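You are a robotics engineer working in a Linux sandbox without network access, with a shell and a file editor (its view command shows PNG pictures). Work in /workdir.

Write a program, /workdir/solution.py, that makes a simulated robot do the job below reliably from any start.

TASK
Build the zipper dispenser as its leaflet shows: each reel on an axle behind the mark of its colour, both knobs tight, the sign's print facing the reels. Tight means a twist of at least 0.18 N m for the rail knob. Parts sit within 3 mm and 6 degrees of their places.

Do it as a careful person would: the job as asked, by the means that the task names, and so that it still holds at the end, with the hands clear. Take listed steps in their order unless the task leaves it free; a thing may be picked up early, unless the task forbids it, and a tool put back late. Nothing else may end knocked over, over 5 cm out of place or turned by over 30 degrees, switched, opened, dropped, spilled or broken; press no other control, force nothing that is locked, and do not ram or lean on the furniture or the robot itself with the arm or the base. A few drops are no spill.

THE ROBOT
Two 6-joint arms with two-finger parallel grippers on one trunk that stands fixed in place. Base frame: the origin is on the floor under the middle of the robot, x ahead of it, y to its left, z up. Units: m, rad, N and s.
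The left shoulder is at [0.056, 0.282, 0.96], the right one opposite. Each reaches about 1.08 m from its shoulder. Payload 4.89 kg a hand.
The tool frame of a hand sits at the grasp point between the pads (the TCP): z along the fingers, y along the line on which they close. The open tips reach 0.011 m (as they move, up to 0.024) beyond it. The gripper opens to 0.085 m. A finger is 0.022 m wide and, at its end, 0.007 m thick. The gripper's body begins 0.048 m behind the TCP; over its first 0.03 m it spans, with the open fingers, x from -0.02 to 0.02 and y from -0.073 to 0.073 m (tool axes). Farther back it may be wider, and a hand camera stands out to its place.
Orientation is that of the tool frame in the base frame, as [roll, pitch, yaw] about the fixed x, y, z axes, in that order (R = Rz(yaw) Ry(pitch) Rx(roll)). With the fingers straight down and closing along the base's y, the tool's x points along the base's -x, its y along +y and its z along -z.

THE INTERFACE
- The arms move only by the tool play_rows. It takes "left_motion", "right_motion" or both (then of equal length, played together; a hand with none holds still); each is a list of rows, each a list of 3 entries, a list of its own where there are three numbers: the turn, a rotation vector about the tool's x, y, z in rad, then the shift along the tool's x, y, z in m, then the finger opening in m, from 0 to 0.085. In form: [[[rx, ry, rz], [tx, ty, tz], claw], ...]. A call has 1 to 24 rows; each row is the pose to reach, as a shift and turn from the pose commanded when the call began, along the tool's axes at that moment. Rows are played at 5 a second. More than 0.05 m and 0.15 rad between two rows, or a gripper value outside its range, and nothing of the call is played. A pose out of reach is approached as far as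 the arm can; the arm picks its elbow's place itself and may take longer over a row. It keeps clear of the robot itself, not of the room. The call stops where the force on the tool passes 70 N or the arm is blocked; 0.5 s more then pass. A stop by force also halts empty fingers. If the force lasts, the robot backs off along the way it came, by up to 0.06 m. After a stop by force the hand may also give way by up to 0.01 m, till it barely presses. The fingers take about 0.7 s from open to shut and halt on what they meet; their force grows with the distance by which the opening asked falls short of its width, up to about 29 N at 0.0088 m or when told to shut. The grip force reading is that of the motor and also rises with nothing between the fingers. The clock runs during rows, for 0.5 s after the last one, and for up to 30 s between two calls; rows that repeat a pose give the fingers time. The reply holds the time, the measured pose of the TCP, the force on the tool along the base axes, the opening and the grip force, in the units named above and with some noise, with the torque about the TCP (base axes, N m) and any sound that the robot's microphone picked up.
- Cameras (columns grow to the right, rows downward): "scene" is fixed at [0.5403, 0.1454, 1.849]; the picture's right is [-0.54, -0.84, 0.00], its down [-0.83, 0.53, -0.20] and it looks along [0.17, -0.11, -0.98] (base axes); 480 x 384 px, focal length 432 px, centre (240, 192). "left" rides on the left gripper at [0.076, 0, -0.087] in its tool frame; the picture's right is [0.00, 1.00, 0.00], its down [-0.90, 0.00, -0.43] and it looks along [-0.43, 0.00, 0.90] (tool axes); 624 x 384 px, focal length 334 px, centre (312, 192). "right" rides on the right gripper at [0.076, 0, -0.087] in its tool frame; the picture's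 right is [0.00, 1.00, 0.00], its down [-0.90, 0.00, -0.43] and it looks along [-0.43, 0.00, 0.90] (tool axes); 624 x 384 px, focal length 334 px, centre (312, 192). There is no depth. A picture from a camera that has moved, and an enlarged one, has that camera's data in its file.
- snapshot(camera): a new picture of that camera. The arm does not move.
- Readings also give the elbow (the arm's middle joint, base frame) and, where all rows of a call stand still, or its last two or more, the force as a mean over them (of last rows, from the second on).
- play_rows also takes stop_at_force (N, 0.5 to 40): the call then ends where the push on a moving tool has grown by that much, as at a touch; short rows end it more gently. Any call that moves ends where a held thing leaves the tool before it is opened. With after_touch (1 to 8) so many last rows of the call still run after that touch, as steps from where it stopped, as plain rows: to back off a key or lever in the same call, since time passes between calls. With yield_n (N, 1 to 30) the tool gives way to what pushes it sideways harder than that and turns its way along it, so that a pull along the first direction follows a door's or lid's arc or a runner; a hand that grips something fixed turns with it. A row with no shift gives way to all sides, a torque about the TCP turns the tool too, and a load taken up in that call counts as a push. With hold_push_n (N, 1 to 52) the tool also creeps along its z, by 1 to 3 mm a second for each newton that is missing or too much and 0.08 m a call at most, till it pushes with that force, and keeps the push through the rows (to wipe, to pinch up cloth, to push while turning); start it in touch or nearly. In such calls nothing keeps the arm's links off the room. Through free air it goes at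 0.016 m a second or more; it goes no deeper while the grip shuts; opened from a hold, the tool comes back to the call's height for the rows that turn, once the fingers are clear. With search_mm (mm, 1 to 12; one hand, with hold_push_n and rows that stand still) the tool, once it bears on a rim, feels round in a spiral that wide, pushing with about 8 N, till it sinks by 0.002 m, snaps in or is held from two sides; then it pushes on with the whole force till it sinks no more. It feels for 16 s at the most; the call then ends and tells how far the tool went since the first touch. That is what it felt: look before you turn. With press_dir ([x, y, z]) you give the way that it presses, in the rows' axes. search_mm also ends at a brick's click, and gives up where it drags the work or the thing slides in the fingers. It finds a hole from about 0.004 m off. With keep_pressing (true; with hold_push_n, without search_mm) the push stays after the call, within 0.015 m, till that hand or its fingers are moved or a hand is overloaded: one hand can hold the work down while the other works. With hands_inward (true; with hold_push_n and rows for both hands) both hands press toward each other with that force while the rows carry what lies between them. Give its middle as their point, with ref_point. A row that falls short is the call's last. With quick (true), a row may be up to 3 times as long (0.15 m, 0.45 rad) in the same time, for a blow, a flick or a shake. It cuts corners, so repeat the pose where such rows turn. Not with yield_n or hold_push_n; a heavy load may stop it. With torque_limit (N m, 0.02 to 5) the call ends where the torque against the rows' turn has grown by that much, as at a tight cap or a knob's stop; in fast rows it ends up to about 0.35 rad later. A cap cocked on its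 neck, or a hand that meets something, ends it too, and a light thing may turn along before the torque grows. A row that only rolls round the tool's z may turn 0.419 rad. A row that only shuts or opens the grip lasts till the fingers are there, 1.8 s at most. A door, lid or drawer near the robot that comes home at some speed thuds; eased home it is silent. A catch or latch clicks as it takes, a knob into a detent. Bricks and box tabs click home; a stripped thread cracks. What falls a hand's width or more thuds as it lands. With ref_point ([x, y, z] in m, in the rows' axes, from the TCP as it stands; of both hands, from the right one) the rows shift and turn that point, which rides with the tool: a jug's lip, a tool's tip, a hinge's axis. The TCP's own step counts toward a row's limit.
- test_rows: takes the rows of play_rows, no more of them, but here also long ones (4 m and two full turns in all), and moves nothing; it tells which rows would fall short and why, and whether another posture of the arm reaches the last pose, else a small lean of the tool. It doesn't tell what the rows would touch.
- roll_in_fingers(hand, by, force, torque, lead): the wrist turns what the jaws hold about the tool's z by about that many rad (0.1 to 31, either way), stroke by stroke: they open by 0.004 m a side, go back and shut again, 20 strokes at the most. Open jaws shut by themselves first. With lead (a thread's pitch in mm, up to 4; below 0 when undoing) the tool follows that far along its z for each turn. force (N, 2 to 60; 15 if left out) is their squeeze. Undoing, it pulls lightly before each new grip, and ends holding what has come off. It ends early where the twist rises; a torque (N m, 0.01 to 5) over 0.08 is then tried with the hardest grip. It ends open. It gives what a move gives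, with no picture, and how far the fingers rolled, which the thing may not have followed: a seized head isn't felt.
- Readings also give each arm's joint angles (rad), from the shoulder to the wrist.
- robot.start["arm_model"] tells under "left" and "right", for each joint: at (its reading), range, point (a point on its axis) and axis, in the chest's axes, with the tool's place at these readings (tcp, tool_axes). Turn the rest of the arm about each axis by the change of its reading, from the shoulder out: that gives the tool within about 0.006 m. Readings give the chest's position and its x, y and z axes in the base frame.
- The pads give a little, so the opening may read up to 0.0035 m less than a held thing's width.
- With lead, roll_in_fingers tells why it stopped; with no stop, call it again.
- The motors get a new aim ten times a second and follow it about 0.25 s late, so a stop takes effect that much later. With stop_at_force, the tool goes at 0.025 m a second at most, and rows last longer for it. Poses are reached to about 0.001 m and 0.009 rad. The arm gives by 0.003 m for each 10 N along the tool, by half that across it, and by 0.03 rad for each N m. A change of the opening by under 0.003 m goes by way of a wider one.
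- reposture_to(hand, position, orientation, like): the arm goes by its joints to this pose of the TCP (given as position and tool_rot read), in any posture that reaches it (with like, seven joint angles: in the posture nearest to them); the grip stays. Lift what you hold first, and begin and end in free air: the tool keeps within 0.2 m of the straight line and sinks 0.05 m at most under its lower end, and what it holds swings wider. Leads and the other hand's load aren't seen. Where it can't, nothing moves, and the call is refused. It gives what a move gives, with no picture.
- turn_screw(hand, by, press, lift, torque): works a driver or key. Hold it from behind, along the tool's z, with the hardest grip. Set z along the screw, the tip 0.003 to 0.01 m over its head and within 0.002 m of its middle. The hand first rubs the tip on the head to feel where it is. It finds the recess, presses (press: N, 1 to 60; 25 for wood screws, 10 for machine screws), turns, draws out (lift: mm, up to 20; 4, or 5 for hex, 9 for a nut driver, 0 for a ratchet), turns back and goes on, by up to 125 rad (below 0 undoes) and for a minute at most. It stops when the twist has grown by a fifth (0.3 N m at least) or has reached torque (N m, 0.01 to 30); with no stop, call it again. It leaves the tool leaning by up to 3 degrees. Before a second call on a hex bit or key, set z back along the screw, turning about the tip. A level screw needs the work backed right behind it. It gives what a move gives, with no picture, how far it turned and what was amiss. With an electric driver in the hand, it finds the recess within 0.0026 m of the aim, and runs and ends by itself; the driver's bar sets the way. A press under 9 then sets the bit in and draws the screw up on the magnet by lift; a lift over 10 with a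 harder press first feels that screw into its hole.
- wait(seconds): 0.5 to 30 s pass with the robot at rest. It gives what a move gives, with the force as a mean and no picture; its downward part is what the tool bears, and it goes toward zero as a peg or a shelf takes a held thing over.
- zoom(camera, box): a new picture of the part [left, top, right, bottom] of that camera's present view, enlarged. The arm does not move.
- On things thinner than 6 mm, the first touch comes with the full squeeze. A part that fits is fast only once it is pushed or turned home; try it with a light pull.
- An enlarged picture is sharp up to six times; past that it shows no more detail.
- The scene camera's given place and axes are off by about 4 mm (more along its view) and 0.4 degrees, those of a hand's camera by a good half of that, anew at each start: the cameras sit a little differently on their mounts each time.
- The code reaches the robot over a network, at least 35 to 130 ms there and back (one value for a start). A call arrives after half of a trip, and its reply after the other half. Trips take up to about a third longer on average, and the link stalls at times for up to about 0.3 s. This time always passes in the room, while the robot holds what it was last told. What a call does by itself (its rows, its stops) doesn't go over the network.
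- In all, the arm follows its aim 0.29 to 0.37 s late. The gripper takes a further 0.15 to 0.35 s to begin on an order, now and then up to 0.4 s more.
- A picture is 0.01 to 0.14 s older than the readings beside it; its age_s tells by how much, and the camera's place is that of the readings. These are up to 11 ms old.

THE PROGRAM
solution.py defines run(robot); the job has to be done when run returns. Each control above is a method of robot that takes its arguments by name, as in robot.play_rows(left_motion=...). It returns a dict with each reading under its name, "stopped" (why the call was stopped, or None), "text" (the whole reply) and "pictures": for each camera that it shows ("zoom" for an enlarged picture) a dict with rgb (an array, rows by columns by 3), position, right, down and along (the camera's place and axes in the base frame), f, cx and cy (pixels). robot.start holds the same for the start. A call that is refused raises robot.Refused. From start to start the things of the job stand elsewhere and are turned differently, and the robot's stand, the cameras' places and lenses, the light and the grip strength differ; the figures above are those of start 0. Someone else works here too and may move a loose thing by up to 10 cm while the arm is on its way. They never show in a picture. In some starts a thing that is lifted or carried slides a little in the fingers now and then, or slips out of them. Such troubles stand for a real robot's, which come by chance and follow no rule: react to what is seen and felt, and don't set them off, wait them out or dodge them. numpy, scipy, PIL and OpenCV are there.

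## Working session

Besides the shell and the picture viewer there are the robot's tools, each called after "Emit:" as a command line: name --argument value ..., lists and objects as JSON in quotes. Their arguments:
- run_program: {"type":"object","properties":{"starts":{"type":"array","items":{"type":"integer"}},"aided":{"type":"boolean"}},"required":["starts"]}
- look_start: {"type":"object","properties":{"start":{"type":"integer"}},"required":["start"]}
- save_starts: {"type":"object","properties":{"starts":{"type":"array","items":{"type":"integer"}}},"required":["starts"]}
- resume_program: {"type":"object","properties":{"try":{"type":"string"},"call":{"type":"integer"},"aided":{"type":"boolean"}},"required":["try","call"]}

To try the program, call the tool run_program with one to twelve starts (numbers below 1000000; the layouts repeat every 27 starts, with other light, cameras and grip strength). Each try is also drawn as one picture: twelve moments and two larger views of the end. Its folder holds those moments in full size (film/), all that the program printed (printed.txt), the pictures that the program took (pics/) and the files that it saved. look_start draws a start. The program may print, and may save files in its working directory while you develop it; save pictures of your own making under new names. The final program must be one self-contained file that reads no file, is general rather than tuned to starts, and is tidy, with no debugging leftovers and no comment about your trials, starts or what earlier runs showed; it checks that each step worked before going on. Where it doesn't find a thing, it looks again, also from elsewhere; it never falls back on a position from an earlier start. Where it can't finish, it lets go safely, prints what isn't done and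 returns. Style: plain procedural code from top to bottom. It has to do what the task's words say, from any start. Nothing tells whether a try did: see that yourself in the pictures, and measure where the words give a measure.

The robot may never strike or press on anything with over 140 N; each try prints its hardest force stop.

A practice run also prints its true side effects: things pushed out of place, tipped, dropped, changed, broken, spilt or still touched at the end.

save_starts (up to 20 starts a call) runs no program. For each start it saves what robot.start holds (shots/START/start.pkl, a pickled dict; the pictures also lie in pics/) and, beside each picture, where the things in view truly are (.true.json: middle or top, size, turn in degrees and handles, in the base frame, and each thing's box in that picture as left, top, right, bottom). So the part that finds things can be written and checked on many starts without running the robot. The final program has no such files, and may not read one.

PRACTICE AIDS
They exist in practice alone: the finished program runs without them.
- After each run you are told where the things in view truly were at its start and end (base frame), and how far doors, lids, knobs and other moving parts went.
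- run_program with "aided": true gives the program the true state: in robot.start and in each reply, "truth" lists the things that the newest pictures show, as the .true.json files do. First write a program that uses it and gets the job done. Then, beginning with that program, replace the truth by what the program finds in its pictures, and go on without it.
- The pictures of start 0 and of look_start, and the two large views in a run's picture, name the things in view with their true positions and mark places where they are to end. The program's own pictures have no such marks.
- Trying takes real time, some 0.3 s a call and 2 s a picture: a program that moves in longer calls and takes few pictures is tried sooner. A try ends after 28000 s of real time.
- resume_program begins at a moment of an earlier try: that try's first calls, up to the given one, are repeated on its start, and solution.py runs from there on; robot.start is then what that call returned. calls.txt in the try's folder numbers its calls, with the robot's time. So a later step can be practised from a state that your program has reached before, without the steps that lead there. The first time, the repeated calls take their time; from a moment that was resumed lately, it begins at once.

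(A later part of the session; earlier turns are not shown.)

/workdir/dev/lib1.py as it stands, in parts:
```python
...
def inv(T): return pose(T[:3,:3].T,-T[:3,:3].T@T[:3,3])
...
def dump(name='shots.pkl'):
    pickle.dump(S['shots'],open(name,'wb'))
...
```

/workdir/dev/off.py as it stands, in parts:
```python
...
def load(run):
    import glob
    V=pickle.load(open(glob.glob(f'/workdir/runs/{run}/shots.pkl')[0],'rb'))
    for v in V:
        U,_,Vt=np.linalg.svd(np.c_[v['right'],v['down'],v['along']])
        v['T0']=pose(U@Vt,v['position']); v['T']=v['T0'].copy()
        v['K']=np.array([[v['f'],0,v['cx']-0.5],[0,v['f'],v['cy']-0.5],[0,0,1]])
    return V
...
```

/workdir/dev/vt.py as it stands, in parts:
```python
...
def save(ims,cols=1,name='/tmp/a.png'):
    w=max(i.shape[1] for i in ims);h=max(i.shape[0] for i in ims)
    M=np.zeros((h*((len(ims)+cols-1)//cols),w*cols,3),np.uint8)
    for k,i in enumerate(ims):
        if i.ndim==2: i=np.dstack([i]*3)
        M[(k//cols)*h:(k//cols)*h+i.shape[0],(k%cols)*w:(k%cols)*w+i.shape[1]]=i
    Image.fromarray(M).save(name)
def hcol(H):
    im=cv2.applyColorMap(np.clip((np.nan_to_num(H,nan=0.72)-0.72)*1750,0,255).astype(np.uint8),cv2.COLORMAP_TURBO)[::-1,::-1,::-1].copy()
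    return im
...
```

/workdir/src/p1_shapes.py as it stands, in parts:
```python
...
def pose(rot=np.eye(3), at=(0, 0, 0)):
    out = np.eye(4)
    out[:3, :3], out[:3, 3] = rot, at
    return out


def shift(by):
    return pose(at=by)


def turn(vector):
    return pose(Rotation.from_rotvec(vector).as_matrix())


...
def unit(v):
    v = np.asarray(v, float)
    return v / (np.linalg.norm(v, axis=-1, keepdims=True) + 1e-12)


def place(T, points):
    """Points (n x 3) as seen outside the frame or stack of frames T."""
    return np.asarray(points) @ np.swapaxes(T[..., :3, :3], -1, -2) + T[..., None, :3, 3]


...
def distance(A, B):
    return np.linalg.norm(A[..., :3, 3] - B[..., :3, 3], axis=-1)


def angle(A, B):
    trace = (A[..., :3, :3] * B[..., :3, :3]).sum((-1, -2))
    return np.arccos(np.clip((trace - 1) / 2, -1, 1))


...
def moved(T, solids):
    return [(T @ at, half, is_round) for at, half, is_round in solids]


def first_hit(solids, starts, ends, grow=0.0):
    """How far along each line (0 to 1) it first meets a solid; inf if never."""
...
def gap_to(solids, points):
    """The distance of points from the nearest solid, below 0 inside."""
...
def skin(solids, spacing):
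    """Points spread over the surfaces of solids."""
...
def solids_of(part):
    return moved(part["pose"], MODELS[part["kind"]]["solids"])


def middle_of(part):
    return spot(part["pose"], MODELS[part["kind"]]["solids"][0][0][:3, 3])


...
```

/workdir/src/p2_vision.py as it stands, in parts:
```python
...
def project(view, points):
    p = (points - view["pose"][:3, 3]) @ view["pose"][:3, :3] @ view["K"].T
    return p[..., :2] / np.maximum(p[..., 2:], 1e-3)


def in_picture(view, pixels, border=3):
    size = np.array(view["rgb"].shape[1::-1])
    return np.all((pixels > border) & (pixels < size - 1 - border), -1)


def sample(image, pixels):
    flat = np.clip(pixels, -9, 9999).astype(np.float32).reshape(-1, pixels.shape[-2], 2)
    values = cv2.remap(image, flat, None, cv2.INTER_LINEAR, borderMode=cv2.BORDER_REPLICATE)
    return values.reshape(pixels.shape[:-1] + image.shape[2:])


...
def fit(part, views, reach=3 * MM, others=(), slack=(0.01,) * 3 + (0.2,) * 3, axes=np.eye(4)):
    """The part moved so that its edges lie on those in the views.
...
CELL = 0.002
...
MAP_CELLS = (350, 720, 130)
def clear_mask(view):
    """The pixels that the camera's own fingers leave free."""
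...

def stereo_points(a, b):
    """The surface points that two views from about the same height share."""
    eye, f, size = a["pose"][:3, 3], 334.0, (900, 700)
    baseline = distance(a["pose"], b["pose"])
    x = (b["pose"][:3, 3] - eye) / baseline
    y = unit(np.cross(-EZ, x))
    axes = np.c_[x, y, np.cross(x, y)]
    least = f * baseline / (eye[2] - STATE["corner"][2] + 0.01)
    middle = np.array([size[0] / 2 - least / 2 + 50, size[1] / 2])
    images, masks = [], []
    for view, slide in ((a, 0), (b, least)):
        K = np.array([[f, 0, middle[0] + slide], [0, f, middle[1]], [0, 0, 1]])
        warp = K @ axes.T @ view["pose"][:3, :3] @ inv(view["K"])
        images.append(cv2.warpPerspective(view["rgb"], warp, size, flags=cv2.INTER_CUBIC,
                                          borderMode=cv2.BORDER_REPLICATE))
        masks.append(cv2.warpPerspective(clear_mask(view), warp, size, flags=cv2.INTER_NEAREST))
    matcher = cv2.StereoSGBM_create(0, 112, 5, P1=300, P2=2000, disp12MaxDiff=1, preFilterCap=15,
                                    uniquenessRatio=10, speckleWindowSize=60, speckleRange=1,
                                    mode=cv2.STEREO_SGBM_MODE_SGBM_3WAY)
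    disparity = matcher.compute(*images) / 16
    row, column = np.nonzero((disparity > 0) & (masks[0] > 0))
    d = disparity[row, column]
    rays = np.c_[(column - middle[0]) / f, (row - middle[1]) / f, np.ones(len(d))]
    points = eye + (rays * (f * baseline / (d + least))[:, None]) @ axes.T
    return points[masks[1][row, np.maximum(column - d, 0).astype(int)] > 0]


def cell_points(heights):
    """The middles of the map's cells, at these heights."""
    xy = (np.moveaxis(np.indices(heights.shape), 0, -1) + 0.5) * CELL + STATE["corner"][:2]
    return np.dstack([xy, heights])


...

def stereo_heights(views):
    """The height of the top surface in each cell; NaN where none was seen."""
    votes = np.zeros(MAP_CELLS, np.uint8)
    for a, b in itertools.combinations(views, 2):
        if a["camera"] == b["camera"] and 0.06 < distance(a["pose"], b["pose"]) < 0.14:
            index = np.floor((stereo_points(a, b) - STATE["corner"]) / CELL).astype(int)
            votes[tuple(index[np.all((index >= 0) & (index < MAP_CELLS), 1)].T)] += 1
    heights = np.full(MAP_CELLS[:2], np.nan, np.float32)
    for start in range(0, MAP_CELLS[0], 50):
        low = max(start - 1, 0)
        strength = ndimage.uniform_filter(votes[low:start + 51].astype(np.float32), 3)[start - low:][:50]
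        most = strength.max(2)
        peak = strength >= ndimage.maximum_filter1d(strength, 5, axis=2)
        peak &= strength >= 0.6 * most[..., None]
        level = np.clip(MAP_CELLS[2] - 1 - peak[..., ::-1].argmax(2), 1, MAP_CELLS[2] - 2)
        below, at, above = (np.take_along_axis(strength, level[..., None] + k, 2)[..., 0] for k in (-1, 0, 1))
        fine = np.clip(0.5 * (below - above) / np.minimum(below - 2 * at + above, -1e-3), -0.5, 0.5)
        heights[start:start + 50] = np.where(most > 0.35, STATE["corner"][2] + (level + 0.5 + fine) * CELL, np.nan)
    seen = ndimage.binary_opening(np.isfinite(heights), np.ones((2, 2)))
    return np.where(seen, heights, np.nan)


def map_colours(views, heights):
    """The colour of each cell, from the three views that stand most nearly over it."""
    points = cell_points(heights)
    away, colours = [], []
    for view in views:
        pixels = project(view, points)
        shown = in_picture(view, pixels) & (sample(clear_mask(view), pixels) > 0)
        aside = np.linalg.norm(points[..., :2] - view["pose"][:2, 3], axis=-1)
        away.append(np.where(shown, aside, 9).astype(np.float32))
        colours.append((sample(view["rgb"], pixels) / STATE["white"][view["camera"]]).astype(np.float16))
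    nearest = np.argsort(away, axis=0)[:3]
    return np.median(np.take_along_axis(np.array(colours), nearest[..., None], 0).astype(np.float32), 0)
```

View /tmp/a.png

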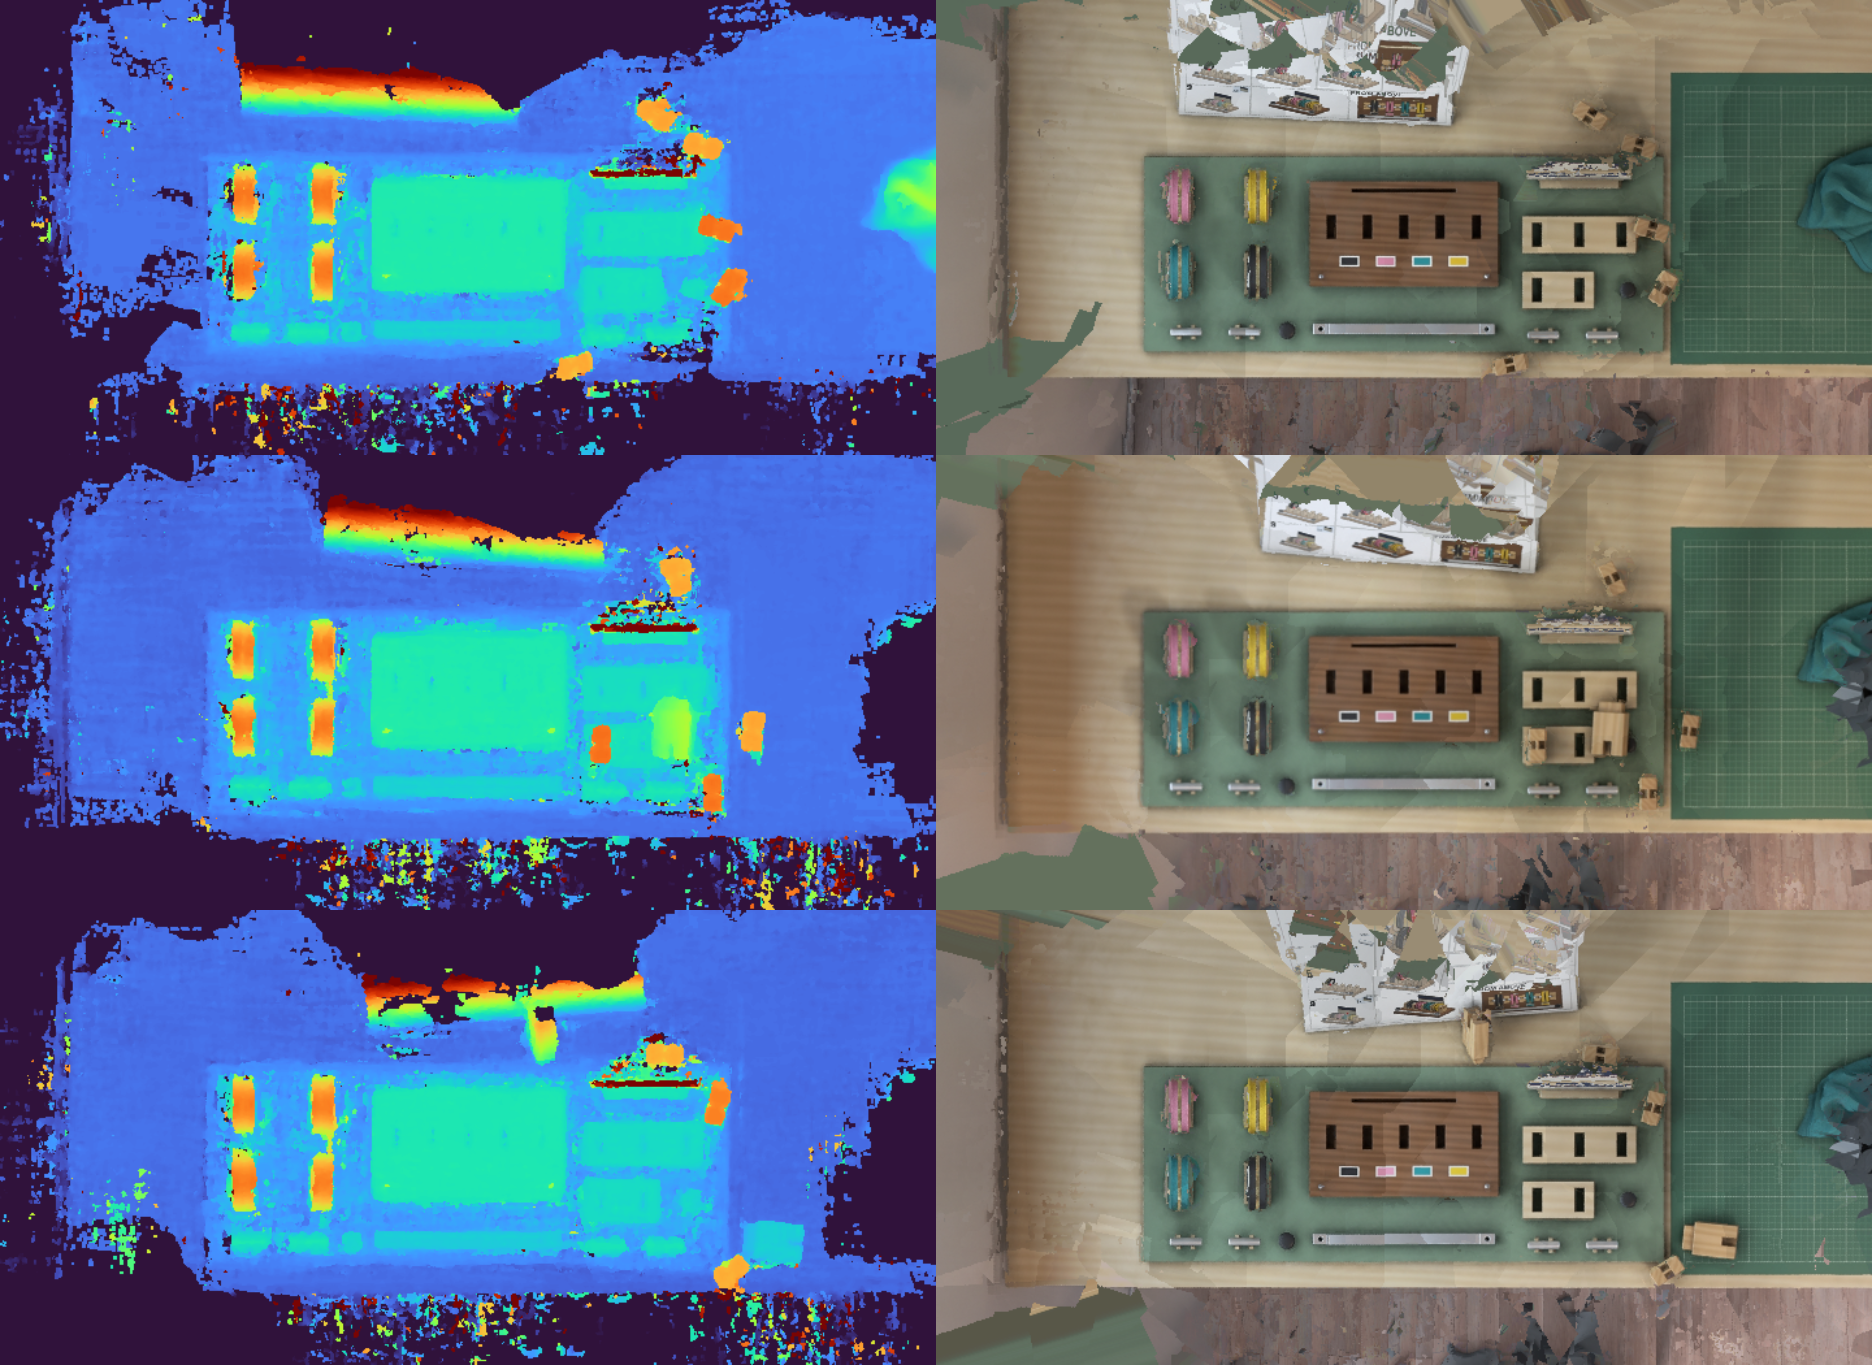

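```bash
cd /workdir/src; python3 - <<'EOF'
s=open('p2_vision.py').read()
a=s.index('def stereo_points');b=s.index('def cell_points')
s=s[:a]+'''def stereo_depths(a, b):
    """A view straight down from a with the depths that it shares with b (0: none)."""
    eye, f, size = a["pose"][:3, 3], 334.0, (960, 700)
    baseline = distance(a["pose"], b["pose"])
    x = (b["pose"][:3, 3] - eye) / baseline
    y = unit(np.cross(-EZ, x))
    down = {"pose": pose(np.c_[x, y, np.cross(x, y)], eye),
            "K": np.array([[f, 0, size[0] / 2 + 70], [0, f, size[1] / 2], [0, 0, 1]])}
    least = f * baseline / (eye[2] + 0.1)
    images, masks = [], []
    for view, slide in ((a, 0), (b, least)):
        K = down["K"] + slide * np.outer(EX, EZ)
        warp = K @ down["pose"][:3, :3].T @ view["pose"][:3, :3] @ inv(view["K"])
        images.append(cv2.warpPerspective(view["rgb"], warp, size, flags=cv2.INTER_CUBIC,
                                          borderMode=cv2.BORDER_REPLICATE))
        masks.append(cv2.warpPerspective(clear_mask(view), warp, size, flags=cv2.INTER_NEAREST))
    matcher = cv2.StereoSGBM_create(0, 176, 5, P1=300, P2=2000, disp12MaxDiff=1, preFilterCap=15,
                                    uniquenessRatio=10, speckleWindowSize=60, speckleRange=1,
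                                    mode=cv2.STEREO_SGBM_MODE_SGBM_3WAY)
    disparity = matcher.compute(*images) / np.float32(16)
    row, column = np.indices(disparity.shape)
    shared = masks[0] & masks[1][row, np.clip(column - disparity, 0, size[0] - 1).astype(int)]
    down["depths"] = np.where((disparity > 0) & (shared > 0), f * baseline / (disparity + least), 0).astype(np.float32)
    return down


'''+s[b:]
a=s.index('def stereo_heights');b=s.index('def map_colours')
s=s[:a]+'''def stereo_heights(views):
    """The height of the top surface in each cell; NaN where none was seen."""
    pairs = [stereo_depths(a, b) for a, b in itertools.combinations(views, 2)
             if a["camera"] == b["camera"] and 0.06 < distance(a["pose"], b["pose"]) < 0.14]
    votes = np.zeros(MAP_CELLS, np.uint8)
    for pair in pairs:
        row, column = np.nonzero(pair["depths"])
        rays = np.c_[column, row, np.ones(len(row))] @ inv(pair["K"]).T
        points = place(pair["pose"], rays * pair["depths"][row, column, None])
        index = np.floor((points - STATE["corner"]) / CELL).astype(int)
        votes[tuple(index[np.all((index >= 0) & (index < MAP_CELLS), 1)].T)] += 1
    votes = ndimage.correlate1d(votes.astype(np.uint16), [1, 2, 1], 2)
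    votes = ndimage.correlate1d(ndimage.correlate1d(votes, [1, 1, 1], 0), [1, 1, 1], 1)
    i, j, k = np.nonzero(((votes >= 10) & (votes >= ndimage.maximum_filter1d(votes, 5, 2)))[..., 1:-1])
    below, at, above = (votes[i, j, k + n].astype(float) for n in range(3))
    level = k + 1 + 0.5 * (below - above) / np.minimum(below - 2 * at + above, -1)
    points = STATE["corner"] + (np.c_[i, j, level] + 0.5) * CELL
    # A surface counts where more pairs see it than see through it.
    seen, through = np.zeros((2, len(points)))
    for pair in pairs:
        column, row = np.clip(project(pair, points) + 0.5, 0, np.array(pair["depths"].shape[::-1]) - 1).astype(int).T
        beyond = pair["depths"][row, column] - (points - pair["pose"][:3, 3]) @ pair["pose"][:3, 2]
        seen += np.abs(beyond) < 4 * MM
        through += beyond > 8 * MM
    real = (seen >= 2) & (seen > 0.7 * through)
    heights = np.zeros(MAP_CELLS[:2], np.float32)
    np.maximum.at(heights, (i[real], j[real]), points[real, 2])
    return np.where(ndimage.binary_opening(heights > 0, np.ones((2, 2))), heights, np.nan)


'''+s[b:]
s+='''
def disc(radius):
    cells = int(round(radius / CELL))
    return cv2.getStructuringElement(cv2.MORPH_ELLIPSE, (2 * cells + 1, 2 * cells + 1))


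def filled(heights):
    """Heights with each gap taken from the nearest seen cell, and how far that is."""
    away, nearest = ndimage.distance_transform_edt(np.isnan(heights), return_indices=True)
    return heights[tuple(nearest)], away * CELL


def is_green(colours):
    r, g, b = np.moveaxis(colours, -1, 0)
    return (g > 1.1 * r) & (g > 1.08 * b) & (g > 0.18)


def make_map(views):
    """Heights and colours of the bench, with the tray and bench made flat."""
    seen = stereo_heights(views)
    tray = STATE["base"]["pose"][2, 3] - BASE_HEIGHT * MM
    bench = np.median(seen[seen < tray - 3 * MM])
    heights, away = filled(seen)
    heights = cv2.medianBlur(heights, 3)
    top = ndimage.binary_opening(np.abs(seen - bench) < 4 * MM, disc(0.012))
    on_bench = np.zeros(top.shape, np.uint8)
    cv2.fillConvexPoly(on_bench, cv2.convexHull(cv2.findNonZero(top.astype(np.uint8))), 1)
    behind = cell_points(heights)[..., 0] > STATE["base"]["pose"][0, 3] + 0.1
    heights[(away > 0) & (on_bench == 0) & ~behind] = bench
    felt = is_green(map_colours(views, np.full_like(heights, tray)))
    level = np.where(ndimage.binary_opening(heights > tray - 4 * MM, disc(0.02)), tray, bench)
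    heights = np.where(felt & (heights < tray + 0.03), np.minimum(heights, level), heights)
    heights = np.maximum(heights, bench).astype(np.float32)
    # What stands unseen at the back may be tall.
    unseen = np.where(behind, np.minimum(2.2 * np.maximum(away - 4 * MM, 0), bench + 0.3 - heights), 0)
    return {"heights": heights, "unseen": unseen.astype(np.float32), "known": away < 3 * MM,
            "colours": map_colours(views, heights), "bench": bench, "tray": tray, "views": views,
            "left_end": cell_points(heights)[..., 1][top].max()}


# ----------------------------------------------------------- finding parts

def top_of(solids, xy):
    """The height of solids over points of the plane; -inf beside them."""
    high = np.c_[xy, np.full(len(xy), 2.0)]
    return 2.0 - 4.0 * first_hit(solids, high, high - 4.0 * EZ)


def resting_turns(kind):
    """The ways a part may lie or lean, before it is turned about the vertical."""
    about_x, about_y = {
        "upright": (range(0, 181, 12), range(12, 180, 12)),
        "reel": ((0, 15, 30, 60, 75, 90), ()), "axle": ((90,), ()), "knob": ((0, 90), ()),
        "rail": ((0,), (90, 180)), "sign": ((0,), (-8, -4, 4, 8, 90))}[kind]
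    return [turn(np.radians(a) * EX) for a in about_x] + [turn(np.radians(a) * EY) for a in about_y]


def could_be(kind, colours):
    """The cells whose colour suits this kind of part."""
    r, g, b = np.moveaxis(colours, -1, 0)
    most, least = colours.max(-1), colours.min(-1)
    if kind == "upright":
        return (r > 1.04 * g) & (r > 1.25 * b)
    if kind == "knob":
        return (most < 0.42) & (most - least < 0.07)
    if kind in ("axle", "rail"):
        return (most > 0.38) & (most - least < 0.2 * most) & ~is_green(colours)
    return ~is_green(colours) | (kind == "sign")


def stencil(kind, T):
    """Cell offsets under a turned part with its heights there, and the same round it."""
    solids = moved(T, MODELS[kind]["solids"])
    corners = skin(solids, 1.0)
    size = (np.abs(corners[:, :2]).max(0) / CELL).astype(int) + 7
    offsets = np.moveaxis(np.indices(2 * size + 1), 0, -1) - size
    top = top_of(solids, offsets.reshape(-1, 2) * CELL).reshape(offsets.shape[:2])
    away, nearest = ndimage.distance_transform_edt(np.isinf(top), return_indices=True)
    top = top[tuple(nearest)]
    under = (away == 0) & (top > cv2.dilate(top, np.ones((3, 3))) - 6 * MM)
    picks = []
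    for mask, heights in ((under, top), ((away > 2.4) & (away < 3.6), top)):
        keep = np.random.default_rng(0).permutation(mask.sum())[:90]
        picks += [offsets[mask][keep], heights[mask][keep]]
    return picks + [corners[:, 2].min()]


def stencil_scores(kind, T, seeds, suits):
    """How well the turned part explains the map at each seed cell, and its height there."""
    heights, known = STATE["map"]["heights"], STATE["map"]["known"]
    under, top, around, rim, lowest = stencil(kind, T)
    under, around = (tuple(np.moveaxis(np.clip(seeds[:, None] + o, 0, np.array(MAP_CELLS[:2]) - 1), -1, 0))
                     for o in (under, around))
    rest = heights[under] - top
    z = np.median(rest, 1)
    tolerance = 4 * MM if kind == "upright" else 6 * MM
    fits = np.where(known[under], np.exp(-((rest - z[:, None]) / tolerance) ** 2), 0.5) * suits[under]
    apart = (heights[around] < z[:, None] + rim - 7 * MM) | ~suits[around]
    return fits.mean(1) * apart.mean(1) * (z + lowest > STATE["map"]["bench"] - 7 * MM), z


def nearest_views(views, point, count):
    shown = [v for v in views if in_picture(v, project(v, point), 25)
             and sample(clear_mask(v), project(v, point)[None])[0]]
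    return sorted(shown, key=lambda v: np.linalg.norm(v["pose"][:2, 3] - point[:2]))[:count]


def guesses_for(kind, taken):
    """The poses of a part that best explain the map, several for each likely place."""
    heights, suits = STATE["map"]["heights"], could_be(kind, STATE["map"]["colours"])
    points = cell_points(heights)
    suits &= gap_to(taken, points) > 3 * MM
    least = {"reel": 0.018, "sign": 0.06}.get(kind, 0.007)
    raised = suits & (heights > STATE["map"]["bench"] + least) & STATE["map"]["known"]
    raised = ndimage.binary_opening(raised, np.ones((2, 2)))
    raised &= np.indices(raised.shape).sum(0) % 2 == 0
    seeds = np.argwhere(raised)
    centre = shift(-MODELS[kind]["solids"][0][0][:3, 3])
    step = {"rail": 2, "sign": 3}.get(kind, 10)
    best = []
    for rest in resting_turns(kind):
        symmetric = MODELS[kind]["round"] and abs(rest[2, 2]) > 0.99
        for yaw in np.radians(np.arange(0, 1 if symmetric else 360 if kind == "upright" else 180, step)):
            T = turn(yaw * EZ) @ rest @ centre
            thinned = seeds[seeds[:, 0] % 2 == 0] if kind in ("upright", "reel") else seeds
            score, z = stencil_scores(kind, T, thinned, suits)
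            for n in np.argsort(-score)[:40]:
                if score[n] > 0.2:
                    best.append((score[n], shift([*points[tuple(thinned[n])][:2], z[n]]) @ T))
    guesses = []
    for score, T in sorted(best, key=lambda found: -found[0]):
        part = {"kind": kind, "pose": T, "likeness": score}
        near = [g for g in guesses if np.linalg.norm(middle_of(g) - middle_of(part)) < 0.03]
        alike = [g for g in near if offness(part, g["pose"])[1] < 0.3 and offness(part, g["pose"])[0] < 6 * MM]
        if not alike and len(near) < 8 and (not near or score > 0.6 * near[0]["likeness"]):
            guesses.append(part)
        if len(guesses) > 80:
            break
    return guesses


def offness(part, target):
    """By how far and by what angle a part is off a pose, its symmetry aside."""
    model = MODELS[part["kind"]]
    same = target @ np.array(model["same"])
    if model["round"]:
        angles = np.arccos(np.clip(same[:, :3, 2] @ part["pose"][:3, 2], -1, 1))
    else:
        angles = angle(same, part["pose"])
    return distance(target, part["pose"]), angles.min()


def search_parts(kind, count, others):
    """Up to count parts of a kind in the map, apart from the known others."""
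    taken = [solid for other in others for solid in solids_of(other)]
    fitted = []
    for guess in guesses_for(kind, taken):
        views = nearest_views(STATE["map"]["views"], middle_of(guess), 8)
        if views:
            fitted.append(fit(guess, views, 4 * MM, taken, (0.004,) * 3 + (0.1,) * 3))
    found = []
    for part in sorted(fitted, key=lambda p: -p["support"] - 0.3 * p["likeness"]):
        inside = place(part["pose"], 0.8 * skin(MODELS[kind]["solids"], 0.01))
        if all((gap_to(solids_of(other), inside) < 0).mean() < 0.05 for other in found + list(others)):
            found.append(part)
    return found[:count]

'''
open('p2_vision.py','w').write(s)
EOF
cd ../dev; cat > t3.py <<'EOF'
exec(open('/workdir/dev/vt.py').read())
ims=[]
for s in map(int,sys.argv[1:]):
    st,SV,H,C=pickle.load(open(f'map_{s}.pkl','rb'));STATE.update(st);t=time.time()
    M=STATE['map']=make_map(SV);print(s,time.time()-t,M['bench'],M['left_end']-st['base']['pose'][1,3])
    pickle.dump(dict(STATE),open(f'st_{s}.pkl','wb'))
    ims+=[cv2.resize(i,None,fx=1.3,fy=1.3) for i in (hcol(M['heights']+M['unseen']),)]
save(ims,2,f'/tmp/m{sys.argv[1]}.png')
EOF
python3 t3.py 1 5 6 9 10 7 & python3 t3.py 0 4 8; wait
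```

```text
0 15.93370246887207 0.7404726 0.615
4 16.070641040802002 0.7403365 0.613
8 17.329219579696655 0.7411739 0.611
1 15.074981451034546 0.7414803 0.611
5 15.94511103630066 0.73979497 0.611
6 16.720027446746826 0.73897547 0.611
9 11.919155597686768 0.740679 0.613
10 10.45449948310852 0.74007255 0.615
7 10.21259069442749 0.7399696 0.613
```

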